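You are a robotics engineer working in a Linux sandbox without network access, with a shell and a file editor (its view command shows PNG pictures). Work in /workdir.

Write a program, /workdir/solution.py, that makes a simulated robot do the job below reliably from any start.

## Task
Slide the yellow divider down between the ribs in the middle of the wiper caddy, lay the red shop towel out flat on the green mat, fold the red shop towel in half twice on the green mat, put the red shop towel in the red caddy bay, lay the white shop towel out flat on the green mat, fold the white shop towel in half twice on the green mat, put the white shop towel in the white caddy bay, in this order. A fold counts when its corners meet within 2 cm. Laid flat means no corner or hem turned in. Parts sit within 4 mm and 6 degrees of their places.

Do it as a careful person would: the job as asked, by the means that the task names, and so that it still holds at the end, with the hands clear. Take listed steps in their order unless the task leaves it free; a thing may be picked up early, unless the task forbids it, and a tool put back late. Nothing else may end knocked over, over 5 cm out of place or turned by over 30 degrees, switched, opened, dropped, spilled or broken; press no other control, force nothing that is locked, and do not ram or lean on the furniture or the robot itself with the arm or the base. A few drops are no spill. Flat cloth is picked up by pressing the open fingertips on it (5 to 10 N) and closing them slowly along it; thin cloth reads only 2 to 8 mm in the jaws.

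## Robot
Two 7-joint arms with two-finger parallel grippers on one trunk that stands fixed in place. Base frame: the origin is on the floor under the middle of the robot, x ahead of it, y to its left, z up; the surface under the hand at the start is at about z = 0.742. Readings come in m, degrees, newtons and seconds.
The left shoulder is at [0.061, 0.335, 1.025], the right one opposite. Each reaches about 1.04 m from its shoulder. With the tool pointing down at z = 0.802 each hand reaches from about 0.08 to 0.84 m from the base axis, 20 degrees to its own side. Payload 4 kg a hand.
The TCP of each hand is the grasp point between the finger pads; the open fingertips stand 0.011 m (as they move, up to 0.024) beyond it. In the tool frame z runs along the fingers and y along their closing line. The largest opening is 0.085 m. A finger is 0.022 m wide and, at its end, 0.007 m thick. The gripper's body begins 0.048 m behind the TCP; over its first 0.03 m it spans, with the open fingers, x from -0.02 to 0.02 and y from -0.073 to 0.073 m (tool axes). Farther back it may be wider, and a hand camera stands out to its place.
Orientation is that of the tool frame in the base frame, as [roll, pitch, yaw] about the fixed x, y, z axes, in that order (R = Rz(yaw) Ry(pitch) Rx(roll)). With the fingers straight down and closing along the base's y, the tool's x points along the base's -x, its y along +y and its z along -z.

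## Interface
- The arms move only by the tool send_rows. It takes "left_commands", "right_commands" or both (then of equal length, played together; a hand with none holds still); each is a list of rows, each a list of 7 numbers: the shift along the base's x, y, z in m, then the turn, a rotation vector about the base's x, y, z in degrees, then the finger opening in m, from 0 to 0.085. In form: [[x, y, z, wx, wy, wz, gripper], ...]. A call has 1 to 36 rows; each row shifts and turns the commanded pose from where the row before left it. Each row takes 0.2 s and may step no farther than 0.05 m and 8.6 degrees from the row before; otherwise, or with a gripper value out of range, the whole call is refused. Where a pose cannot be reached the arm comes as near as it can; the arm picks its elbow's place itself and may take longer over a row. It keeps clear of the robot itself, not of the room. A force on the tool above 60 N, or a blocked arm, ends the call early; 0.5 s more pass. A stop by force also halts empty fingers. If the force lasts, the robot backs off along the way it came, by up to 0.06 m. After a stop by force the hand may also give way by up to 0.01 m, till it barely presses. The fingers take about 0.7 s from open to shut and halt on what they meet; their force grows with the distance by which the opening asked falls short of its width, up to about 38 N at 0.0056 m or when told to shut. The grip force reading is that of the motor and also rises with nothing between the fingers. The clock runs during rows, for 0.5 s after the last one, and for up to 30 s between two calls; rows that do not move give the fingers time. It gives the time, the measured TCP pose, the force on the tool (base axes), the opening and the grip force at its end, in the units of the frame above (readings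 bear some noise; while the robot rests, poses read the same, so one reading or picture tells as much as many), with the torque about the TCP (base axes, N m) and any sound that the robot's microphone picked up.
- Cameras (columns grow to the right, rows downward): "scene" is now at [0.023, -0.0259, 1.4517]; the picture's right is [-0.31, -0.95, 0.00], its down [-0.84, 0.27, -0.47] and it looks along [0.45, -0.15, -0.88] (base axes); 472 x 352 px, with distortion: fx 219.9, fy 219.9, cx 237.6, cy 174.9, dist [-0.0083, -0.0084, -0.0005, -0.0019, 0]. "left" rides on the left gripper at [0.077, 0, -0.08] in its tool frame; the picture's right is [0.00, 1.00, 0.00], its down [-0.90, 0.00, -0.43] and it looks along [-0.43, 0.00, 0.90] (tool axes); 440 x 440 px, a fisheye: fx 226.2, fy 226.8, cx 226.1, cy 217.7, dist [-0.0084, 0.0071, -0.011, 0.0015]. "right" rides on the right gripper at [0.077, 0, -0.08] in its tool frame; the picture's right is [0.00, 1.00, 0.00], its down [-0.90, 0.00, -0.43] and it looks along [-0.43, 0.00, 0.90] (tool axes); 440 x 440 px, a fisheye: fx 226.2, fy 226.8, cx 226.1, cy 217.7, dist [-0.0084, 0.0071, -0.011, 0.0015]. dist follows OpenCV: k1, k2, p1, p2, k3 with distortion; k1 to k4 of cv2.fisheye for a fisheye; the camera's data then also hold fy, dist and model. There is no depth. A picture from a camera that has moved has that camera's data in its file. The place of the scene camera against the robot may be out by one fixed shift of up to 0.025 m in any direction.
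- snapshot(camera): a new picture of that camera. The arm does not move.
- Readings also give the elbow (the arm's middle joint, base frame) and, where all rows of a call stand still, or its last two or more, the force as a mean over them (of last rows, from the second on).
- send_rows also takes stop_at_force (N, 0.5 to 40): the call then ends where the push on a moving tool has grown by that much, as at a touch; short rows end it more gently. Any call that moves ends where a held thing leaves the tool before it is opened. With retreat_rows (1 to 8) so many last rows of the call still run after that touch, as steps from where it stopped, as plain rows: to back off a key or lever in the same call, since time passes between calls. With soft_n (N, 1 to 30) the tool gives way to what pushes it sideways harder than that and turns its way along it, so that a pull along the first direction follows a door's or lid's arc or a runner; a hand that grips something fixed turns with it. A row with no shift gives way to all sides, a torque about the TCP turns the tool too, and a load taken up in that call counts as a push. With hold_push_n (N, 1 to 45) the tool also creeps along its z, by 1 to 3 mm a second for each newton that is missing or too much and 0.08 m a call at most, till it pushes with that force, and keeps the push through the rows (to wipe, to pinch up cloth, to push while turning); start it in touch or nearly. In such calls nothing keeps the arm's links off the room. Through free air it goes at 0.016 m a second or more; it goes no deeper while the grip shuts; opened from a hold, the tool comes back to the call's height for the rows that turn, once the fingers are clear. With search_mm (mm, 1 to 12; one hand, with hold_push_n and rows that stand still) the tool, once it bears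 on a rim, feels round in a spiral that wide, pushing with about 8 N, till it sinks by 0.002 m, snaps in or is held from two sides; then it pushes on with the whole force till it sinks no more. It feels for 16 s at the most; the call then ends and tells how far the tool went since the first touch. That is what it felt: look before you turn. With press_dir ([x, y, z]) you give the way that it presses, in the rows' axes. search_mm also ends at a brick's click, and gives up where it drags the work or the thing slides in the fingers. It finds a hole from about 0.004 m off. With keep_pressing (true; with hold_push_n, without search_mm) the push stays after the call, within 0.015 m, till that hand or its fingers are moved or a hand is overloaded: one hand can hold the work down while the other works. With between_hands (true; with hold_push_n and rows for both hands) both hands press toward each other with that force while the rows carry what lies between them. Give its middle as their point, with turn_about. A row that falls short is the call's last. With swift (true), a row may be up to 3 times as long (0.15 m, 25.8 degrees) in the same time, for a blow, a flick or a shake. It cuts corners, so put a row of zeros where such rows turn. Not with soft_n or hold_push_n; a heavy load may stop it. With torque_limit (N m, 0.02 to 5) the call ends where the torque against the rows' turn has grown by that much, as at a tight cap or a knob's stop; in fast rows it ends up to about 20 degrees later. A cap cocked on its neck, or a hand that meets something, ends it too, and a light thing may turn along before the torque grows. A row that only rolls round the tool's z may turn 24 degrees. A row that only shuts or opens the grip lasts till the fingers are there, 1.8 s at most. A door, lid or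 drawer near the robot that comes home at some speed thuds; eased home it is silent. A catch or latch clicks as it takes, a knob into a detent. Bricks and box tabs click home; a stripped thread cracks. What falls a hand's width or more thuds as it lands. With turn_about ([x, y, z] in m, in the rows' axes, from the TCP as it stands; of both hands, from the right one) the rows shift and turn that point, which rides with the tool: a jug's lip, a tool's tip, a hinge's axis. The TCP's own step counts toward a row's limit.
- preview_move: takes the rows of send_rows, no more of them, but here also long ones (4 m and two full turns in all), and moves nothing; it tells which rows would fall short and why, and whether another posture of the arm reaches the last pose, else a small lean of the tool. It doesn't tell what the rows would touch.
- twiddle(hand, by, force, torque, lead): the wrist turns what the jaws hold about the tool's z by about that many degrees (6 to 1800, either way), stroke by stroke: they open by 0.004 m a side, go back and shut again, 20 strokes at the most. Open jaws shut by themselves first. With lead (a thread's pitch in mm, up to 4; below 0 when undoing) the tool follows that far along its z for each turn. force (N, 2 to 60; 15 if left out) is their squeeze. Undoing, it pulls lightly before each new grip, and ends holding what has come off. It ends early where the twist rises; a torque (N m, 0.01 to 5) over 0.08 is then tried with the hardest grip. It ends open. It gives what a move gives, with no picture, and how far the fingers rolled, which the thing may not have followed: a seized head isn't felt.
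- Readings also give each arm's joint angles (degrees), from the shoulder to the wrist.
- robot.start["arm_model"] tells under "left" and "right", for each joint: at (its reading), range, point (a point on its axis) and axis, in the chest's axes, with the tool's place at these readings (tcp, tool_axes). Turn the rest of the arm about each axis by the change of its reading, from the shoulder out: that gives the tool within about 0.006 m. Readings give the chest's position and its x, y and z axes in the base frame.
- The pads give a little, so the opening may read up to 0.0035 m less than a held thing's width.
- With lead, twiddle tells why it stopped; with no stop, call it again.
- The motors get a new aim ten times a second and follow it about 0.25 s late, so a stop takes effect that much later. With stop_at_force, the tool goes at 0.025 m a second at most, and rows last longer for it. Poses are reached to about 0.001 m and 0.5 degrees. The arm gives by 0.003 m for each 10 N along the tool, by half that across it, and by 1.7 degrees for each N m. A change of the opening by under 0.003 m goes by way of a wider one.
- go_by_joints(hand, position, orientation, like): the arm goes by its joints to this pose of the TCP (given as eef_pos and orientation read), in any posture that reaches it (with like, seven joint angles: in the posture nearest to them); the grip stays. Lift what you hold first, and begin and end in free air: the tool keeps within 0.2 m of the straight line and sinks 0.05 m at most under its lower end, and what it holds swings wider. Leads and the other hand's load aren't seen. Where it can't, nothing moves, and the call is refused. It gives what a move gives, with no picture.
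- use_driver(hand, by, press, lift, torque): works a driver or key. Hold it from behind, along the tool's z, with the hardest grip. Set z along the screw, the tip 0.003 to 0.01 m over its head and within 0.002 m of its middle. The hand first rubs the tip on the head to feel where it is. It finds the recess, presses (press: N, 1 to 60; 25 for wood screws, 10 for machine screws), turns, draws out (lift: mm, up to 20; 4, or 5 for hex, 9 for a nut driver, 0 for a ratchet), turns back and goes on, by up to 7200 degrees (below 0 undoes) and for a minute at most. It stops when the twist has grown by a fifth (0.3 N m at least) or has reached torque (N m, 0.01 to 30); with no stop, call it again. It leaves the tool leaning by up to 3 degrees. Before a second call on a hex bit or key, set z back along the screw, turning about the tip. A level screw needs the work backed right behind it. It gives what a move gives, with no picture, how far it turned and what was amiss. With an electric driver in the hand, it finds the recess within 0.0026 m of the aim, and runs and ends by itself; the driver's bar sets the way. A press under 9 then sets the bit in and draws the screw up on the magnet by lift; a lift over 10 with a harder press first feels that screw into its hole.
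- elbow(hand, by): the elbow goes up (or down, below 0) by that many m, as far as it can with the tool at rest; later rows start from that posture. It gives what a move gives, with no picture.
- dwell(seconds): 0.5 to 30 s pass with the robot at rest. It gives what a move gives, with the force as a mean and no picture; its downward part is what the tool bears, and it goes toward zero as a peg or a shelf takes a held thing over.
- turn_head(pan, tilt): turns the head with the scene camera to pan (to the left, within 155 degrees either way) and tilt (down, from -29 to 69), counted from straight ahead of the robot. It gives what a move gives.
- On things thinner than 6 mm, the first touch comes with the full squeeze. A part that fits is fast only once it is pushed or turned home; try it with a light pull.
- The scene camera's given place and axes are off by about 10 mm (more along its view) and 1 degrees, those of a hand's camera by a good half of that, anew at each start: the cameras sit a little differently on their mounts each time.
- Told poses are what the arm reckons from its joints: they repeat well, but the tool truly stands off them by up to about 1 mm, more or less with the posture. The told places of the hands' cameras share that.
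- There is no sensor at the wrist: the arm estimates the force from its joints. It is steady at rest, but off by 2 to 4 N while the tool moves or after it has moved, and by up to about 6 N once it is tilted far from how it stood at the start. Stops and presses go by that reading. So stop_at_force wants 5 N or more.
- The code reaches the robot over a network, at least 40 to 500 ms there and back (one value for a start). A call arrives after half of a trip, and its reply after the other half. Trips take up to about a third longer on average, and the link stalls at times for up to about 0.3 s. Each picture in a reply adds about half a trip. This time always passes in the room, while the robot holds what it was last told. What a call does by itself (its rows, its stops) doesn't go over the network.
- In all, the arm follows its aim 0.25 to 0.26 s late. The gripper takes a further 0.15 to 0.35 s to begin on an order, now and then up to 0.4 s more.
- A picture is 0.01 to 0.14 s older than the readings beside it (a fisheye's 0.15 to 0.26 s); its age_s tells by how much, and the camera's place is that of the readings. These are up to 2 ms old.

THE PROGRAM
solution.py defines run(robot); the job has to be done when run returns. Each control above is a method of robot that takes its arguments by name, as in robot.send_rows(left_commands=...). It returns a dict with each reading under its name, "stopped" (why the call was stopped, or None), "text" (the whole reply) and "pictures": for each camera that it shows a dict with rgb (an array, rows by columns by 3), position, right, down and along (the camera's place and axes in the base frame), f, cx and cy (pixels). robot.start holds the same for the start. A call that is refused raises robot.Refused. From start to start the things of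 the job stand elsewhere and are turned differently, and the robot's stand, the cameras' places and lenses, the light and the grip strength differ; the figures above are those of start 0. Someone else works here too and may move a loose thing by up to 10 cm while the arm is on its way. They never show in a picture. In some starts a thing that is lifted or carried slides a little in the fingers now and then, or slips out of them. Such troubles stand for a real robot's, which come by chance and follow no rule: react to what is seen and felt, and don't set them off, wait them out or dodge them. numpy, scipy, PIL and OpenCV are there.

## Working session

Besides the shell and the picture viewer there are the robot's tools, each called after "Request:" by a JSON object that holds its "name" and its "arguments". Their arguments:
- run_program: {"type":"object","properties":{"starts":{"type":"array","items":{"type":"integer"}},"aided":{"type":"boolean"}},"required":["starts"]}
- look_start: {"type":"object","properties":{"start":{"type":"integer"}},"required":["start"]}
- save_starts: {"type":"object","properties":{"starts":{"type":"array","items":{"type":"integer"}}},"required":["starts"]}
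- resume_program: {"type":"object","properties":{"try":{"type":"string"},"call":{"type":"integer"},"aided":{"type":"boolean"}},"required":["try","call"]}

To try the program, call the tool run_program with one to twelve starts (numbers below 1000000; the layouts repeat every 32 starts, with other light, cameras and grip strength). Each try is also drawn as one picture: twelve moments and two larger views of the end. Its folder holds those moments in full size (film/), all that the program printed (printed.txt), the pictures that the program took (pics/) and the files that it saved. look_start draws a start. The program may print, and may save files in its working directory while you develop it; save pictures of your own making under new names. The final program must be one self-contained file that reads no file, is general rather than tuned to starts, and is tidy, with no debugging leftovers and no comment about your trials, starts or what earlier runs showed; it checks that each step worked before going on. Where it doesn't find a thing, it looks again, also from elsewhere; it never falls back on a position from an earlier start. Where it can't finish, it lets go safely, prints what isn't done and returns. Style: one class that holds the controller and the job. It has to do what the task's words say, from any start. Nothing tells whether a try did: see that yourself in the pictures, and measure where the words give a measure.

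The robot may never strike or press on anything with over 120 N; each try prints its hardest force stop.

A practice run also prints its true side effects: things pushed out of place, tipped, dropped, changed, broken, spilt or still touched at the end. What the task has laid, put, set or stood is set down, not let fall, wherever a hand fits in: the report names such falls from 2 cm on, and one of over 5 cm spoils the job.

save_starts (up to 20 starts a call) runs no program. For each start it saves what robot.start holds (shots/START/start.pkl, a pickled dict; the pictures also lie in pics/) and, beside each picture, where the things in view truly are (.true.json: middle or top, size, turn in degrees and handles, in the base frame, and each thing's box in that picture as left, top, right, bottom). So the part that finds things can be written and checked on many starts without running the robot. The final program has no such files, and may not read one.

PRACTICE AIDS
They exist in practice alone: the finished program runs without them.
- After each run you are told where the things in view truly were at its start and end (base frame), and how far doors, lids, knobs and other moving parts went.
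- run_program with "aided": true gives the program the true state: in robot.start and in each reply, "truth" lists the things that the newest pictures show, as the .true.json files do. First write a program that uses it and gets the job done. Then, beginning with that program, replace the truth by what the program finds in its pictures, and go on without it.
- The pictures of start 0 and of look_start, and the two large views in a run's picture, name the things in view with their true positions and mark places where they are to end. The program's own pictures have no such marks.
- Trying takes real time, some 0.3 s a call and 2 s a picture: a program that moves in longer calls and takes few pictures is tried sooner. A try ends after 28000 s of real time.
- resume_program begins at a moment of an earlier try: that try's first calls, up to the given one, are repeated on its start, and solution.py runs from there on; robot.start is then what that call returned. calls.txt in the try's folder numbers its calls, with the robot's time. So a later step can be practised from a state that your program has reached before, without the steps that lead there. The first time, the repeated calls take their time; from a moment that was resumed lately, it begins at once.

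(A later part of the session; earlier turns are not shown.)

```bash
cd /workdir && cat src/70_fold.py src/80_job.py src/90_run.py
```

```text
    # ------------------------------------------------------------------ folding

    def is_folded(self, outline, times):
        """Whether the outline is that of the towel folded neatly so many times on the mat."""
        if times == 0:
            return self.unevenness(outline) < 1.4
        size = np.sort(self.box_of(outline)[1])
        share = self.area_of(outline) * 2 ** times / TOWEL_SIDE ** 2
        excess = size - TOWEL_SIDE * np.array([0.5, 1 / times])
        return excess.min() > -0.02 and excess.max() < 0.03 and 0.85 < share < 1.15 and self.overhang(outline) < 0.0

    def line_grasps(self, outline, ends, insets, hold):
        """The pinches at both ends of a fold's line, this far inside the outline."""
        lying, grasps = self.nearest_turn(self.bearing(ends[0] - ends[1]), 135.0), {}
        for hand, end, inset, lean, turn in zip(HANDS, ends, insets, hold["leans"], hold["turns"]):
            at = end + SIDE[hand] * (self.depth_in(outline, end) - inset) * self.unit(lying)
            grasps[hand] = self.touching(hand, at, [lying + turn], PINCH_GAP, -lean)
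        return grasps

    def halve(self, lying, crease, along, way, hold):
        """Lifts the towel by the line between both hands, at the bearing `lying`, till its halves hang
        together. Trails them over the mat, to the left of that line (way 1) or to its right (way -1),
        so that it lands at `crease` with the bearing `along`. Gives the folded towel's middle."""
        tips = [self.tip_of(self.aim[hand])[:2] for hand in HANDS]
        start, half = np.mean(tips, axis=0), np.linalg.norm(tips[0] - tips[1]) / 2 + hold["taut"]
        drop = (TOWEL_SIDE - PINCH_GAP) / 2

        def poses(middle, line, height, tilt=0.0, gap=0.0):
            return {hand: self.reach(hand, [*(middle + SIDE[hand] * half * self.unit(line)), TOUCH_Z + height + 0.0002 * lean],
                                     line + turn, gap, way * tilt * self.unit(line + 90) + SIDE[hand] * lean * self.unit(line))
                    for hand, lean, turn in zip(HANDS, hold["leans"], hold["turns"])}

        def trailing(behind, height, gap=0.0):
            return poses(crease - way * (behind + PINCH_GAP / 2) * self.unit(along + 90), along, height, FOLD_TILT, gap)

        self.attempt({**poses(start, lying, 0.04), "step": 0.012}, {**poses(start, lying, drop + 0.015), "step": 0.02})
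        self.carry({**trailing(hold["drag"] + drop + 0.04, drop + 0.03), "step": 0.025}, {"rows": 3})
        self.carry({**trailing(hold["drag"] + drop + 0.01, drop), "step": 0.012}, {**trailing(drop, drop - 0.016), "step": 0.012},
                   {**trailing(drop / 2 + 0.025, drop / 2 + 0.003), "step": 0.015}, {**trailing(0.04, 0.025), "step": 0.015},
                   {**trailing(0.015, 0.012), "step": 0.012}, {**trailing(0.0, 0.006), "step": 0.01})
        self.let_go({**trailing(0.0, 0.009, 0.021), "rows": 3, "ramp": True}, {**trailing(-0.028, 0.042, 0.021), "step": 0.01})
        self.move(self.raised(HANDS, 0.07))
        self.fly(left=self.parking("left"))
        return crease - way * TOWEL_SIDE / 4 * self.unit(along + 90)

    def on_stripe(self, edge, inward):
        """Where the towel's printed middle stripe meets its edge near this point, in the last view of it."""
        along = self.unit(self.bearing(inward) + 90)
        offsets, deep = np.meshgrid(np.arange(-0.024, 0.024, 0.0005), np.arange(0.012, 0.045, 0.002))
        places = edge + offsets[..., None] * along + deep[..., None] * inward
        rgb, _ = self.sample(self.towel_view, np.dstack([places, np.full(deep.shape, MAT_Z + 0.002)]))
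        shade = np.log(rgb[..., 0] + 3.0).mean(axis=0)
        darkness = (gaussian_filter1d(shade, 8) - gaussian_filter1d(shade, 2)) * (np.abs(offsets[0]) < 0.011)
        return edge + (offsets[0, np.argmax(darkness)] if darkness.max() > 0.01 else 0.0) * along

    def fold_once(self, colour, outline):
        """Halves the flat towel into a strip that runs from left to right. The hem that bulges more
        goes underneath, so that it shows in the middle and can be pinched there for the next fold."""
        far_left, near_left, near_right, far_right = self.corners_of(outline)
        bulge = self.depth_in(outline, (near_left + near_right) / 2) - self.depth_in(outline, (far_left + far_right) / 2)
        self.hem_side = 1 if bulge > 0.003 else -1
        outline = self.set_skew(colour, outline, -self.hem_side * SKEW)
        far_left, near_left, near_right, far_right = self.corners_of(outline)
        across = self.bearing(far_left + far_right - near_left - near_right) + 90
        ends = [(1 - STRIPE_SHARE) * end + STRIPE_SHARE * self.on_stripe(end, -SIDE[hand] * self.unit(across))
                for hand, end in zip(HANDS, ((far_left + near_left) / 2, (far_right + near_right) / 2))]
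        self.pinch(colour, outline, self.line_grasps(outline, ends, (SIDE_INSET, SIDE_INSET), FIRST_FOLD))
        middle = np.clip(0.52 - self.mat[0], -0.08, 0.08)
        crease = self.on_mat(middle - self.hem_side * TOWEL_SIDE / 4, np.clip(-0.04 - self.mat[1], -0.02, 0.02))
        place = self.halve(self.bearing(ends[0] - ends[1]), crease, self.mat[2] + 90, self.hem_side, FIRST_FOLD)
        return self.locate_towel(colour, place, 0.3)

    def middle_line(self, outline):
        """The middles of a strip's near and far edge, also where it lies askew, and the bearing across it."""
        middle, size, turn = self.box_of(outline, 180.0)
        axes = np.array([self.unit(turn), self.unit(turn + 90)])
        deep, sideways = axes @ (outline - middle).T
        edges = [(np.abs(deep) < 0.06) & (side * sideways > 0.1) for side in (1, -1)]
        line = np.mean([np.polyfit(deep[edge], sideways[edge], 1) for edge in edges], axis=0)
        crease = (self.hem_side * deep > 0.05) & (np.abs(sideways) < 0.13)
        across = turn - np.degrees(np.polyfit(sideways[crease], deep[crease], 1)[0])
        return [middle + np.array([end, np.polyval(line, end) - SECOND_SHIFT]) @ axes for end in (size[0] / 2, -size[0] / 2)], across

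    def fold_again(self, colour, outline):
        """Halves the strip into a square whose new crease faces the caddy. At the hems the hand leans
        so far that only the corners of its fingers bear on the lower layer; the upper one rides on that."""
        ends, across = self.middle_line(outline)
        lying = self.nearest_turn(self.bearing(ends[0] - ends[1]), 180.0)
        hold = dict(SECOND_FOLD, leans=SECOND_FOLD["leans"][::-self.hem_side])
        self.pinch(colour, outline, self.line_grasps(outline, ends, (CREASE_INSET, HEM_INSET)[::self.hem_side], hold))
        crease = self.on_mat(np.clip(0.525 - self.mat[0], -0.08, 0.08), np.clip(-0.165 - self.mat[1], -0.152, 0.023))
        place = self.halve(lying + STRAIGHTEN * (across - lying), crease, self.mat[2] + 180, 1, hold)
        return self.locate_towel(colour, place, 0.22)

    # ------------------------------------------------------------------ stowing

    def bay(self, colour):
        return self.caddy[:2] + BAY_OFFSET * (1 if colour == "red" else -1) * self.unit(self.caddy[2])

    def stow(self, colour, outline):
        """Lifts the folded towel by its last crease and trails it over the rim into its bay."""
        middle, size, way = self.box_of(outline, self.mat[2] - 90)
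        out = self.unit(way)
        edge = middle + size[0] / 2 * out + self.hem_side * STOW_ASIDE * self.unit(way + 90)
        edge += self.depth_in(outline, edge) * out
        grasp = self.touching("right", edge - (STOW_GAP / 2 - STOW_BEYOND) * out, [way - 90], STOW_GAP, tilt=STOW_TILT * out)
        self.pinch(colour, outline, {"right": grasp}, STOW_PUSH, -STOW_DRIFT * (STOW_GAP / 2 - 0.003) * out)
        start = self.tip_of(self.aim["right"])[:2]
        ahead, aside = (start - middle) @ out, (start - middle) @ self.unit(way + 90)

        def pose(at, heading, height, gap=0.0):
            return {"right": self.reach("right", [*at, TOUCH_Z + height], heading - 90, gap)}

        def at_bay(behind, *rest):
            heading = self.nearest_turn(self.caddy[2], -90.0, 90)
            return pose(self.bay(colour) + (ahead - behind) * self.unit(heading) + aside * self.unit(heading + 90), heading, *rest)

        self.carry({**pose(start - 0.005 * out, way, 0.04), "step": 0.012},
                   {**pose(start - 0.04 * out, way, 0.11), "step": 0.02},
                   {**pose(start - 0.06 * out, way, 0.16), "step": 0.02})
        self.carry({**at_bay(0.19, 0.16), "step": 0.02}, {"rows": 2})
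        self.carry({**at_bay(0.14, 0.13), "step": 0.012}, {**at_bay(0.07, 0.08), "step": 0.012},
                   {**at_bay(0.0, 0.04), "step": 0.012}, {**at_bay(-0.02, 0.012), "step": 0.008},
                   {**at_bay(-0.014, 0.006), "step": 0.008})
        self.let_go({**at_bay(-0.016, 0.006, 0.022), "rows": 5, "ramp": True}, {**at_bay(-0.016, 0.06, 0.022), "step": 0.01})
        self.look("right", self.looking_at("right", self.bay(colour), 0.22))

    # ------------------------------------------------------------------ the job

    def get_bearings(self):
        self.find_mat()
        for hand in HANDS:
            self.unwind(hand)
        for hand in HANDS:
            self.calibrate(hand)

    def put_away(self, colour):
        """Spreads, folds and stows a towel. A failed step is repeated if it left the towel as it
        was; otherwise the towel is spread again."""
        steps = (self.spread, self.fold_once, self.fold_again, self.stow)
        outline, done = self.locate_towel(colour), 0
        for _ in range(20):
            try:
                if done == 3:
                    self.locate_caddy()
                result = steps[done](colour, outline)
                if done == 3:
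                    return
                outline, done = result, done + 1
            except RuntimeError as trouble:
                print(f"Taking up the {colour} towel again: {trouble}")
                self.give_up_cloth()
                outline = self.locate_towel(colour, outline.mean(axis=0))
            if done and not self.is_folded(outline, done - 1):
                done = 0
        raise RuntimeError(f"the {colour} towel did not come out neatly folded")

    def withdraw(self):
        """Lets go of what the hands hold and takes them clear of the work."""
        if self.mat is not None:
            self.give_up_cloth()
        try:
            self.fly(**{hand: self.parking(hand) for hand in HANDS})
        except RuntimeError as trouble:
            print(f"The hands could not be parked: {trouble}")

    def work(self):
        parts = [("finding the mat", self.get_bearings), ("fitting the divider", self.insert_divider),
                 ("spreading, folding and stowing the red towel", lambda: self.put_away("red")),
                 ("spreading, folding and stowing the white towel", lambda: self.put_away("white"))]
        failures = 0
        while parts and failures < 6:
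            name, part = parts[0]
            try:
                part()
                parts, failures = parts[1:], 0
            except (RuntimeError, self.robot.Refused) as trouble:
                print(f"Trouble with {name}: {trouble}")
                failures += 1
                self.withdraw()
        self.withdraw()
        print("Not done: " + "; ".join(name for name, _ in parts) if parts else "The job is done.")


def run(robot):
    TowelJob(robot).work()
```

```bash
cd /workdir && cat src/20_camera.py src/30_mat.py src/50_towel.py
```

```text
    # ------------------------------------------------------------------ cameras

    def shoot(self, camera):
        return self.view_of(camera, self.robot.snapshot(camera=camera)["pictures"][camera])

    def view_of(self, camera, picture):
        """A picture with its camera's place, the pixels that show the room, and their tints."""
        view = dict(picture, camera=camera,
                    axes=np.array([picture["right"], picture["down"], picture["along"]], float))
        rgb = cv2.GaussianBlur(np.asarray(picture["rgb"], np.float32), (0, 0), 0.7)
        rows, columns = np.indices(rgb.shape[:2])
        free = np.ones(rgb.shape[:2], bool)
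        if camera != "scene":
            aside, gap = np.abs(columns - picture["cx"]), self.gap(camera)
            free = (rows < 243) | ((aside < max(1300 * gap - 50, 600 * gap - 8)) & (rows < 345))
            free |= (aside > 48 + 950 * gap) & (rows < 285)
            free &= np.hypot(columns - picture["cx"], rows - picture["cy"]) < 240
        free[:2], free[-2:], free[:, :2], free[:, -2:] = False, False, False, False
        view["image"], view["free"] = rgb, free
        view["table"] = self.table_colour(view)
        return view

    @staticmethod
    def tint(rgb):
        logs = np.log(np.maximum(rgb, 0.0) + 3.0)
        return logs[..., [0, 2]] - logs[..., [1]]

    def table_colour(self, view):
        """The table top's colour in this picture, the reference for all other colours."""
        rgb = view["image"][view["free"] & (view["image"][..., 1] > 50)]
        tints, centre = self.tint(rgb), TABLE_TINT
        for radius in (0.2, 0.12, 0.08):
            near = np.linalg.norm(tints - centre, axis=1) < radius
            if near.sum() < 200:
                return 130.0 * np.exp([centre[0], 0.0, centre[1]])
            centre = np.median(tints[near], axis=0)
        return np.median(rgb[near], axis=0)

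    def placed(self, view, error=None):
        """The camera's place and axes, with the error of its mount taken out."""
        if error is None:
            error = self.mount_error.get(view["camera"], np.zeros(6))
        return (view["position"] + error[:3] @ view["axes"],
                Rotation.from_rotvec(error[3:]).as_matrix() @ view["axes"])

    def project(self, view, points):
        position, axes = self.placed(view)
        x, y, z = np.moveaxis((np.asarray(points, float) - position) @ axes.T, -1, 0)
        k = view["dist"]
        if view["model"] == "fisheye":
            radius = np.hypot(x, y) + 1e-12
            angle = np.arctan2(radius, z)
            scale = angle * np.polyval([k[3], k[2], k[1], k[0], 1.0], angle ** 2) / radius
        else:
            z = np.maximum(z, 1e-6)
            scale = np.polyval([k[1], k[0], 1.0], np.minimum((x * x + y * y) / z ** 2, 2.5)) / z
        return np.stack([view["cx"] + view["f"] * x * scale, view["cy"] + view["fy"] * y * scale], -1)

    def rays(self, view, pixels, error=None):
        """The place of a hand's camera and the directions in which it sees these pixels."""
        position, axes = self.placed(view, error)
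        offset = (np.asarray(pixels, float) - [view["cx"], view["cy"]]) / [view["f"], view["fy"]]
        radius = np.linalg.norm(offset, axis=-1, keepdims=True) + 1e-12
        angle, k = radius, view["dist"]
        for _ in range(5):
            angle = radius / np.polyval([k[3], k[2], k[1], k[0], 1.0], angle ** 2)
        return position, np.concatenate([offset / radius * np.sin(angle), np.cos(angle)], -1) @ axes

    def on_level(self, view, pixels, z, error=None):
        position, directions = self.rays(view, pixels, error)
        return position[:2] + directions[..., :2] * (z - position[2]) / directions[..., 2:]

    @staticmethod
    def read(view, pixels):
        """Colours (over the table's) at a 2D array of pixels, and where they show the room."""
        u, v = np.moveaxis(pixels.astype(np.float32), -1, 0)
        rgb = cv2.remap(view["image"], u, v, cv2.INTER_LINEAR)
        seen = cv2.remap(view["free"].astype(np.uint8), u, v, cv2.INTER_NEAREST) > 0
        return rgb * (130.0 / view["table"]), seen

    def sample(self, view, points):
        return self.read(view, self.project(view, points))

    def top_view(self, view, centre, half, z, cell):
        """The picture as a map of the level z: its colours, what is seen, and the cells' places."""
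        steps = np.arange(-half, half, cell)
        places = np.stack(np.meshgrid(centre[0] + steps, centre[1] + steps, indexing="ij"), -1)
        rgb, seen = self.sample(view, np.dstack([places, np.full(places.shape[:2], z)]))
        return rgb, seen, places

    def mask_of(self, rgb, colour):
        tints = self.tint(rgb)
        nearest = np.argmin([np.linalg.norm(tints - tint, axis=-1) for _, tint in TINTS], axis=0)
        return np.array([name == colour for name, _ in TINTS])[nearest] & (rgb.max(axis=-1) > 40)

    @staticmethod
    def patches(mask, least=1):
        """The connected parts of a mask with their holes filled, the largest first."""
        contours, _ = cv2.findContours(mask.astype(np.uint8), cv2.RETR_EXTERNAL, cv2.CHAIN_APPROX_NONE)
        contours = sorted((c for c in contours if cv2.contourArea(c) >= least),
                          key=cv2.contourArea, reverse=True)
        return [cv2.drawContours(np.zeros(mask.shape, np.uint8), [c], -1, 1, -1) > 0 for c in contours]

    def box_of(self, points, near_turn=0.0):
        """Middle, size and turn of the least rectangle round the points, turned about as given."""
        _, _, turn = cv2.minAreaRect(np.asarray(points, np.float32) * 1000)
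        turn = self.nearest_turn(turn, near_turn, 90.0)
        axes = np.array([self.unit(turn), self.unit(turn + 90)])
        low, high = (points @ axes.T).min(axis=0), (points @ axes.T).max(axis=0)
        return (low + high) / 2 @ axes, high - low, turn

    def sharpen(self, view, pixels, across):
        """Moves pixels along `across` onto the edge there. Gives those that lie on a clear edge,
        and the colours beyond it."""
        across = across / (np.linalg.norm(across, axis=1, keepdims=True) + 1e-12)
        offsets = np.linspace(-4.0, 4.0, 33)
        rgb, seen = self.read(view, pixels[:, None] + offsets[:, None] * across[:, None])
        near, far = rgb[:, :4].mean(axis=1), rgb[:, -4:].mean(axis=1)
        contrast = np.linalg.norm(far - near, axis=1)
        clear = seen.all(axis=1) & (contrast > 25)
        share = np.einsum("ijk,ik->ij", rgb - near[:, None], far - near)[clear] / contrast[clear, None] ** 2
        crossing = [np.interp(0.5, np.maximum.accumulate(row), offsets) for row in share]
        return pixels[clear] + np.reshape(crossing, (-1, 1)) * across[clear], far[clear]

    def border(self, view, mask, every=1):
        """The pixels on the outer border of a mask of the picture, and the colours beyond them."""
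        contours, _ = cv2.findContours(mask.astype(np.uint8), cv2.RETR_EXTERNAL, cv2.CHAIN_APPROX_NONE)
        pixels = [contour[::every, 0] for contour in contours if len(contour) > 12]
        if not pixels:
            return np.zeros((0, 2)), np.zeros((0, 3))
        u, v = np.vstack(pixels).T
        down, right = np.gradient(cv2.GaussianBlur(mask.astype(np.float32), (0, 0), 2.0))
        return self.sharpen(view, np.stack([u, v], -1).astype(float), -np.stack([right[v, u], down[v, u]], -1))

    def coloured(self, view, colour):
        """The mask of the picture's pixels that have this colour."""
        return self.mask_of(view["image"] * (130.0 / view["table"]), colour) & view["free"]

    def outside_box(self, points, box, size):
        """How far level points lie outside a rectangle (x, y, turn); below 0 inside it."""
        axes = np.array([self.unit(box[2]), self.unit(box[2] + 90)])
        return (np.abs((points - box[:2]) @ axes.T) - np.asarray(size) / 2).max(axis=-1)

    def looking_at(self, hand, target, height, yaw=None):
        """The pose whose camera stands `height` above the mat's level, over the target."""
        yaw = 90.0 * SIDE[hand] if yaw is None else yaw
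        at = np.asarray(target[:2]) + (0.077 - 0.03 * height) * self.unit(yaw)
        return self.reach(hand, [*at, MAT_Z + height - 0.08], yaw, OPEN, pivot=height - 0.08)

    def look(self, hand, pose):
        self.fly(settle=2, **{hand: pose, OTHER[hand]: self.parking(OTHER[hand])})
        return self.shoot(hand)

    # ------------------------------------------------------------------ the mat

    def mat_in(self, view):
        """Middle and turn of the green patch that best matches the mat, or None."""
        cell = 0.005
        rgb, seen, places = self.top_view(view, (0.6, 0.0), 0.7, MAT_Z, cell)
        table = self.mask_of(rgb, "table") & seen
        for patch in self.patches(self.mask_of(rgb, "green") & seen, 0.4 * MAT_SIZE.prod() / cell ** 2):
            middle, size, turn = self.box_of(places[patch])
            rim = (cv2.dilate(patch.astype(np.uint8), np.ones((7, 7))) > 0) & ~patch & seen
            if np.abs(size - MAT_SIZE).max() < 0.05 and table[rim].mean() > 0.4:
                return np.r_[middle, turn]
        return None

    def find_mat(self):
        for camera in ("scene", "right", "left"):
            self.mat = self.mat_in(self.view_of(camera, self.robot.start["pictures"][camera]))
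            if self.mat is not None:
                return
        for hand, y in itertools.product(("right", "left"), (0.1, -0.05, 0.3)):
            self.fly(**{hand: self.looking_at(hand, (0.52, y * SIDE[hand]), 0.42),
                        OTHER[hand]: self.parking(OTHER[hand])})
            for camera in (hand, "scene"):
                self.mat = self.mat_in(self.shoot(camera))
                if self.mat is not None:
                    return
        raise RuntimeError("the green mat was not found")

    def on_mat(self, ahead, left):
        return self.mat[:2] + ahead * self.unit(self.mat[2]) + left * self.unit(self.mat[2] + 90)

    def search(self, finder, name, views=()):
        """What `finder` finds in these views or, failing that, in new ones from all round the mat."""
        for view in views:
            found = finder(view)
            if found is not None:
                return found
        for hand, ahead, aside, yaw in (("right", 0.05, 0.0, 0), ("right", 0.05, 0.3, 90),
                                        ("left", 0.05, 0.3, 90), ("right", 0.2, 0.1, 90),
                                        ("left", 0.2, 0.1, 90), ("left", -0.05, 0.0, 0)):
            pose = self.looking_at(hand, self.on_mat(ahead, aside * SIDE[hand]), 0.38, yaw * SIDE[hand])
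            found = finder(self.look(hand, pose))
            if found is not None:
                return found
        raise RuntimeError(f"the {name} was not found")

    def look_down_on(self, place, height, finder, name):
        """Looks from above at a thing thought to be there, and follows it if it is elsewhere."""
        for _ in range(3):
            hand = "right" if place[1] < self.mat[1] + 0.15 else "left"
            view = self.look(hand, self.looking_at(hand, place, height))
            found = self.search(finder, name, [view])
            seen_at = np.atleast_2d(found[0] if isinstance(found, tuple) else found)[:, :2].mean(axis=0)
            if np.linalg.norm(seen_at - place[:2]) < 0.17 * height:
                break
            place = seen_at
        return view, found

    def calibrate(self, hand):
        """Finds how the hand's camera sits on its mount, from several views of the mat's edges."""
        views = []
        for yaw, height, ahead, aside in ((0, 0.33, -0.03, 0.03), (170, 0.3, -0.02, 0.05),
                                          (130, 0.22, -0.1, 0.12), (90, 0.33, 0.0, 0.03)):
            pose = self.looking_at(hand, self.on_mat(ahead, aside * SIDE[hand]), height, yaw * SIDE[hand])
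            views.append(self.look(hand, pose))
            if len(views) == 1 and self.mat_in(views[0]) is not None:
                self.mat = self.mat_in(views[0])
        self.fit_mount(hand, views)
        self.survey += views

    def fit_mount(self, hand, views):
        edges = []
        for view in views:
            pixels, beyond = self.border(view, self.coloured(view, "green"), every=6)
            edges.append(pixels[self.mask_of(beyond, "table")])

        def off_edge(guess):
            points = [self.on_level(view, pixels, MAT_Z, guess[:6]) for view, pixels in zip(views, edges)]
            return self.outside_box(np.vstack(points), guess[6:9], guess[9:])

        guess = np.r_[self.mount_error[hand], self.mat, MAT_SIZE]
        for span in (0.04, 0.004):
            near = np.abs(off_edge(guess)) < span
            if near.sum() < 150:
                raise RuntimeError("too little of the mat's edge was seen")
            fit = least_squares(lambda x: 1000 * np.r_[off_edge(x)[near], 0.05 * x[:3], 0.03 * x[3:6],
                                                       3.0 * (x[9:] - MAT_SIZE)],
                                guess, loss="soft_l1", f_scale=0.4, x_scale="jac")
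            guess = fit.x
        self.mount_error[hand], self.mat = guess[:6], guess[6:9]

    # ------------------------------------------------------------------ seeing the towels

    def towel_in(self, view, colour):
        """The outline of the towel that lies on the table or the mat, or None."""
        cell = 0.002
        rgb, seen, places = self.top_view(view, self.on_mat(0.1, 0.15), 0.55, MAT_Z + 0.002, cell)
        bare = (self.mask_of(rgb, "table") | self.mask_of(rgb, "green")) & seen
        room = np.zeros(seen.shape, np.uint8)
        for patch in self.patches(cv2.erode(bare.astype(np.uint8), np.ones((3, 3))))[:1]:
            cv2.fillConvexPoly(room, cv2.convexHull(cv2.findNonZero(patch.astype(np.uint8))), 1)
        room = seen & (room > 0)
        if self.caddy is not None:
            away = self.unit(self.nearest_turn(self.caddy[2] + 90, self.bearing(self.caddy[:2] - self.mat[:2]), 180))
            room &= self.outside_box(places - 0.15 * away, self.caddy, CADDY_SIZE + 0.3) > 0.006
        cloth = (self.mask_of(rgb, colour) & room).astype(np.uint8)
        cloth = cv2.morphologyEx(cloth, cv2.MORPH_CLOSE, np.ones((3, 3)))
        cloth = cv2.morphologyEx(cloth, cv2.MORPH_OPEN, np.ones((2, 2)), anchor=(0, 0))
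        for patch in self.patches(cloth, 0.008 / cell ** 2):
            rim = (cv2.dilate(patch.astype(np.uint8), np.ones((9, 9))) > 0) & ~patch
            if bare[rim].mean() > 0.5 and cloth[patch].mean() > 0.75 and patch.sum() * cell ** 2 < 0.11:
                return self.outline_of(view, patch, places)
        return None

    def outline_of(self, view, patch, places):
        """The border of a patch of the top view, each point moved onto the edge in the picture."""
        contour = cv2.findContours(patch.astype(np.uint8), cv2.RETR_EXTERNAL, cv2.CHAIN_APPROX_NONE)[0][0]
        points = places[contour[:, 0, 1], contour[:, 0, 0]]
        along = np.roll(points, -3, axis=0) - np.roll(points, 3, axis=0)
        across = along[:, ::-1] * [1.0, -1.0] / (np.linalg.norm(along, axis=1, keepdims=True) + 1e-9)
        offsets = np.linspace(-0.007, 0.007, 29)
        probes = points[:, None] + offsets[:, None] * across[:, None]
        rgb, _ = self.sample(view, np.dstack([probes, np.full(probes.shape[:2], MAT_Z + 0.002)]))
        near, far = rgb[:, :3].mean(axis=1), rgb[:, -3:].mean(axis=1)
        share = np.einsum("ijk,ik->ij", rgb - near[:, None], far - near) / (np.sum((far - near) ** 2, axis=1) + 1e-6)[:, None]
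        shifts = [np.interp(0.5, np.maximum.accumulate(row), offsets) for row in share]
        return gaussian_filter1d(points + np.clip(shifts, -0.004, 0.004)[:, None] * across, 0.7, axis=0, mode="wrap")

    def locate_towel(self, colour, place=None, height=0.38):
        """The towel's outline, seen from above."""
        def finder(view):
            return self.towel_in(view, colour)

        if place is None:
            place = self.search(finder, colour + " towel", self.survey[::-1]).mean(axis=0)
        self.towel_view, outline = self.look_down_on(place, height, finder, colour + " towel")
        return outline

    @staticmethod
    def area_of(outline):
        return cv2.contourArea(np.float32(outline * 1000)) * 1e-6

    @staticmethod
    def depth_in(outline, point):
        """How far a point lies inside an outline."""
        return cv2.pointPolygonTest(np.float32(outline * 1000), (1000 * float(point[0]), 1000 * float(point[1])), True) / 1000

    def corners_of(self, outline):
        """The largest quadrilateral in the outline's hull: far left, near left, near right, far right."""
        hull = outline[cv2.convexHull(np.float32(outline * 1000), returnPoints=False)[:, 0]]
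        spans = hull[None] - hull[:, None]
        areas = spans[:, :, None, 0] * spans[:, None, :, 1] - spans[:, :, None, 1] * spans[:, None, :, 0]
        first, third = np.unravel_index(np.argmax(np.ptp(areas, axis=2)), areas.shape[:2])
        corners = hull[[first, np.argmin(areas[first, third]), third, np.argmax(areas[first, third])]]
        return max((np.roll(corners, -k, axis=0) for k in range(4)),
                   key=lambda c: (c[0] + c[1] - c[2] - c[3])[1] + (c[0] + c[3] - c[1] - c[2])[0])

    @staticmethod
    def sides_of(corners):
        return np.linalg.norm(corners - np.roll(corners, -1, axis=0), axis=1)

    def overhang(self, outline):
        """How far an outline stands out over the mat's edge."""
        return self.outside_box(outline, self.mat, MAT_SIZE).max()

    def tip_angles(self, outline):
        """The angle of the outline at each of its four corners; one that is turned in is blunt."""
        ahead, behind = np.roll(outline, 7, axis=0) - outline, np.roll(outline, -7, axis=0) - outline
        cosines = np.sum(ahead * behind, axis=1) / np.linalg.norm(ahead, axis=1) / np.linalg.norm(behind, axis=1)
        return np.degrees(np.arccos([cosines[np.linalg.norm(outline - corner, axis=1) < 0.008].max()
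                                     for corner in self.corners_of(outline)]))

    def unevenness(self, outline):
        """How far the outline is from the whole square on the mat; up to 1 the towel lies flat."""
        return max((TOWEL_SIDE - self.sides_of(self.corners_of(outline)).min()) / 0.015,
                   (TOWEL_SIDE - np.sqrt(self.area_of(outline))) / 0.0095,
                   (self.tip_angles(outline).max() - 90) / 28, 1.2 + self.overhang(outline) / 0.01)
```

```bash
cd /workdir && cat mk.sh ph.sh dev/devbase.py dev/b4.py dev/b7.py dev/var.py dev/which.py; ls runs | tail -20
```

```text
#!/bin/bash
# mk.sh experiment-files...
cd /workdir; cat src/[0-8]*.py dev/devbase.py dev/which.py "$@" > solution.py; python3 -m py_compile solution.py; date
#!/bin/bash
cd /workdir; date; d=$(ls runs | tail -1 | cut -c1-3); for r in runs/${d}_*; do echo "== $r"; grep -h "${1:-PHASE\|TROUBLE\|DONE\|Error\|GAPS\|VAR}" $r/log.txt | cut -c4-${2:-130}; done


import time, traceback, pickle
np.set_printoptions(precision=4, suppress=True, linewidth=220)


class Spy:
    """Counts and logs the robot's calls."""
    def __init__(s, robot, log):
        s._r = robot; s._log = log; s.n = 0; s.start = robot.start; s.Refused = robot.Refused; s.truth = {}; s.t = 0
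        s.see(robot.start)
    def see(s, r):
        for t in r.get('truth', []) or []:
            s.truth[t['name']] = t
    def __getattr__(s, name):
        f = getattr(s._r, name)
        def call(**kw):
            r = f(**kw); s.n += 1; s.see(r); s.t = r.get('t', s.t)
            if name != 'snapshot' and 't' in r:
                import inspect
                who = [x.function for x in inspect.stack(0)[1:7] if x.function not in ('attempt', 'move', 'call')][:2]
                out = f"[{s.n}] t={r['t']} {'<'.join(who)}"
                for h in HANDS:
                    if h + '_commands' in kw or kw.get('hand') == h:
                        out += f" | {h[0]}{len(kw.get(h + '_commands', []))} {r[h+'_eef_pos']} F={r[h+'_wrist_force']} gap={r[h+'_finger_gap']*1000:.1f} g={r[h+'_grasp_force']} j7={r[h+'_joint angles'][6]:.0f}"
                extra = [l for l in r['text'].split('\n') if not l.startswith(('t:', 'left_', 'right_', 'chest', 'head', 'left joints allow', 'right joints allow', 'stops so far'))]
                s._log(out, *(['!!'] + extra if extra else []))
            return r
        return call


class Dev(TowelJob):
    def __init__(s, robot):
        s.logf = open('log.txt', 'w')
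        spy = Spy(robot, s.log)
        if 'left_eef_pos' not in robot.start:
            spy.start = spy.dwell(seconds=0.5)
        super().__init__(spy)
        s.shots = 0
    def log(s, *a):
        print(*a, file=s.logf, flush=True)
    def resume(s):
        for h in HANDS:
            g = 0.0 if s.now[h + '_grasp_force'] > 6 else min(OPEN, s.gap(h))
            s.aim[h] = s.measured(h, SIDE[h] * (145 - s.now[h + '_joint angles'][6]), g)
    def shoot(s, camera):
        v = super().shoot(camera)
        s.keep(v)
        return v
    def keep(s, v):
        import inspect
        who = inspect.stack(0)[2].function
        if who in ('_phase', 'state'): who += '_' + inspect.stack(0)[2].frame.f_locals['tag'].replace(' ', '')
        if who == 'look' and inspect.stack(0)[4].function == 'close_look': who += '_' + inspect.stack(0)[4].frame.f_locals['tag']
        if who == 'look' and inspect.stack(0)[3].function == 'stow': who += '_stowed'
        d = {k: x for k, x in v.items() if k not in ('image', 'free')}
        d.update(truth=dict(s.robot.truth), mount=dict(s.mount_error), mat=s.mat, caddy=s.caddy, gaps={h: s.gap(h) for h in HANDS}, aim={h: s.aim[h].copy() for h in HANDS}, now={k: x for k, x in s.now.items() if k not in ('pictures', 'truth', 'text')}, who=who)
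        pickle.dump(d, open(f'v{s.robot.n:04d}_{v["camera"]}_{who}.pkl', 'wb'))
        s.log(f'[{s.robot.n}] shoot', v['camera'], who)
    def locate_towel(s, colour, *a):
        o = super().locate_towel(colour, *a); s.tw(colour, 'seen'); return o
    def T(s, name):
        return s.robot.truth.get(name)
    def tw(s, name, tag=''):
        t = s.T(name + ' shop towel')
        if t:
            s.log('   TRUTH', tag, name, t['own_corners'], 'open', t['lies_open'], 'top', t['top_z'])
            return np.array(t['own_corners'])


def trace(*names):
    for name in names:
        def make(name):
            base = getattr(TowelJob, name)
            def wrapped(s, *a, **k):
                r = base(s, *a, **k)
                def short(x):
                    if isinstance(x, Rotation): return str(np.round(x.as_euler('xyz', degrees=True), 2))
                    if isinstance(x, (tuple, list)): return '(' + ', '.join(short(y) for y in x) + ')'
                    if isinstance(x, dict): return '{..}'
                    if isinstance(x, np.ndarray) and x.size > 24: return f'<{x.shape}>'
                    if isinstance(x, float): return f'{x:.4f}'
                    return str(x).replace('\n', '')
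                s.log(f'   >> {name}{short(a)} = {short(r)}')
                return r
            return wrapped
        setattr(Dev, name, make(name))


import random, inspect
G = globals()
LIMIT = 760
def vary(j, **choices):
    picked = {k: random.choice(v) for k, v in choices.items()}
    G.update(picked); j.log('   VAR', picked)
def layers(j, tag):
    t = j.T(j.colour + ' shop towel')
    if not t: return
    a = 1000 * np.array(t['own_corners'])
    if tag == 'flat':
        m = a.mean(axis=0); ang = np.degrees(np.arctan2(a[:, 1] - m[1], a[:, 0] - m[0]))
        j.order = list(np.argsort(ang))
        j.log('   PHASE flat', j.colour, 't', j.robot.t, 'sides', np.linalg.norm(a - np.roll(a, -1, 0), axis=1).round(), 'diag', np.round([np.linalg.norm(a[0] - a[2]), np.linalg.norm(a[1] - a[3])]), 'z', (a[:, 2] - 742).round(), 'top', t['top_z'], 'open', t['lies_open'])
        return
    a = a[j.order]; d = sorted(np.linalg.norm(p - q) for p, q in itertools.combinations(a, 2)); m = a.mean(axis=0)
    f = lambda v: '[' + ' '.join('%3.0f' % x for x in v) + ']'
    j.log('   PHASE', tag, 'max %.0f' % (d[1] if tag == 'F1' else d[-1]), 'x', f(a[:, 0] - m[0]), 'y', f(a[:, 1] - m[1]), 'z', f(a[:, 2] - 742), 'at', f(m[:2]), 'top', t['top_z'], t['lies_open'], 'gap %.1f %.1f' % (1000 * j.gap('left'), 1000 * j.gap('right')))
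def wrap(name, tag=None, after=None, **choices):
    base = getattr(Dev, name)
    def f(s, *a, **k):
        if choices: vary(s, **choices)
        if a and isinstance(a[0], str) and a[0] in ('red', 'white'): s.colour = a[0]
        s.log('   DO', name, 't', s.robot.t)
        if s.robot.t > LIMIT and name in ('hang_and_lay', 'drag', 'shake_out', 'insert_divider'): raise TimeoutError
        try: r = base(s, *a, **k)
        except RuntimeError as e:
            s.log('   TROUBLE in', name, e); raise
        if tag: layers(s, tag)
        if after: after(s)
        return r
    setattr(Dev, name, f)
def carry(s, *legs):
    who, up = [f.function for f in inspect.stack(0)[1:3]]
    second = who == 'halve' and up == 'fold_again'
    if second and len(legs) == 4: s.shoot('right'); s.shoot('left'); layers(s, 'pinched')
    if who == 'stow' and len(legs) == 3: s.shoot('right'); layers(s, 'taken')
    TowelJob.carry(s, *legs)
    if who == 'stow': s.shoot('right'); layers(s, {3: 'lifted', 2: 'hung'}.get(len(legs), 'in'))
    if second: s.shoot('right'); layers(s, 'hanging' if len(legs) == 4 else 'laid')
Dev.carry = carry
def squeeze(s, *a, **k):
    if inspect.stack(0)[1].function == 'fold_again': s.shoot('right'); layers(s, 'peeled')
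    TowelJob.squeeze(s, *a, **k)
Dev.squeeze = squeeze
Dev.unevenness = lambda s, o: s.log('   unevenness =', TowelJob.unevenness(s, o)) or TowelJob.unevenness(s, o)
trace('is_folded', 'divider_is_seated', 'slide_in', 'line_up', 'choose_hold', 'divider_between', 'pick_up_fallen')
def setup(F1={}, F2={}, ST={}):
    for n in ('hang_and_lay', 'drag', 'shake_out', 'pull_apart', 'insert_divider', 'level_divider', 'stand_up', 'locate_caddy', 'withdraw'): wrap(n)
    wrap('spread', 'flat'); wrap('fold_once', 'F1', **F1); wrap('fold_again', 'F2', **F2); wrap('stow', 'stowed', **ST)
def run(robot):
    j = Dev(robot)
    try:
        j.work()
        j.log('DONE t', j.robot.t)
    except Exception:
        j.log(traceback.format_exc())
        j.withdraw()

LIMIT = 215
def note(s, tag, cam='right'):
    s.shoot(cam); layers(s, tag)
def carry(s, *legs):
    who, up = [f.function for f in inspect.stack(0)[1:3]]
    second = who == 'halve' and up == 'fold_again'
    if who == 'stow' and len(legs) == 3: note(s, 'taken')
    TowelJob.carry(s, *legs)
    if who == 'stow': note(s, {3: 'lifted', 2: 'hung'}.get(len(legs), 'in'))
    if second and len(legs) == 2: note(s, 'hanging')
Dev.carry = carry
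def squeeze(s, *a, **k):
    TowelJob.squeeze(s, *a, **k)
    if inspect.stack(0)[2].function == 'fold_again': note(s, 'pinched', 'left')
Dev.squeeze = squeeze
trace('middle_line', 'on_stripe')
WHITE = []
wrap('set_skew', 'flat')
setup()
def run(robot):
    j = Dev(robot); k = BATCH.index(which(robot)) if which(robot) in BATCH else 0; colour = j.colour = 'white' if which(robot) in WHITE else 'red'
    picked = {name: v[(k // every) % len(v)] for name, (every, v) in VARY.items()}; G.update(picked); G.update(picked.get('SET', {})); j.log('   VAR', picked)
    try:
        j.get_bearings(); j.locate_caddy()
        o = j.spread(colour, j.locate_towel(colour))
        for step in (j.fold_once, j.fold_again):
            o = step(colour, o)
        a = np.array(j.T(colour + ' shop towel')['own_corners'])
        if STOW and max(np.linalg.norm(p - q) for p, q in itertools.combinations(a, 2)) < 0.04: j.stow(colour, o)
    except Exception:
        j.log(traceback.format_exc())
STOW = True
BATCH = [0,1,2,3,7,9,14,15,18,21,23,5]
WHITE = [2,3,9,14,5]
VARY = dict(SECOND_SHIFT=(1, [0.0, 0.003]))
STARTS = {0: [0.4483, 0.1056, 1.0644], 1: [0.4152, 0.1977, 1.0816], 2: [0.4117, 0.2041, 1.0783], 3: [0.4648, 0.2818, 1.075], 4: [0.4865, 0.2421, 1.0557], 5: [0.5036, 0.203, 0.9941], 6: [0.4649, 0.2811, 1.0601], 7: [0.4351, 0.15, 1.0672], 8: [0.5326, 0.1048, 1.007], 9: [0.505, 0.2755, 1.0309], 10: [0.507, 0.1956, 1.0284], 11: [0.4424, 0.1254, 1.0382], 12: [0.4249, 0.1749, 1.0634], 13: [0.4826, 0.2495, 1.0455], 14: [0.5162, 0.3409, 0.9929], 15: [0.5327, 0.1052, 1.0098], 16: [0.4899, 0.2349, 1.0527], 17: [0.422, 0.1827, 1.0804], 18: [0.5272, 0.1305, 0.9813], 19: [0.4273, 0.169, 1.0799], 20: [0.4764, 0.2627, 1.0024], 21: [0.5089, 0.1896, 0.9987], 22: [0.4901, 0.2345, 1.0525], 23: [0.3744, 0.0352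, 1.012], 24: [0.5093, 0.1885, 1.0417], 25: [0.5026, 0.2041, 1.0075], 26: [0.4301, 0.1629, 1.0677], 27: [0.4487, 0.1005, 1.0349], 28: [0.5146, 0.1744, 1.0076], 29: [0.4425, 0.1242, 1.0508], 30: [0.4855, 0.2443, 1.05], 31: [0.469, 0.2756, 1.0458]}
def which(robot):
    p = np.array(robot.start['left_eef_pos'])
    return min(STARTS, key=lambda k: np.linalg.norm(p - STARTS[k]))
090_start18
090_start2
090_start21
090_start23
090_start3
090_start6
090_start7
090_start9
091_start0
091_start1
091_start14
091_start15
091_start18
091_start2
091_start21
091_start23
091_start3
091_start5
091_start7
091_start9
```

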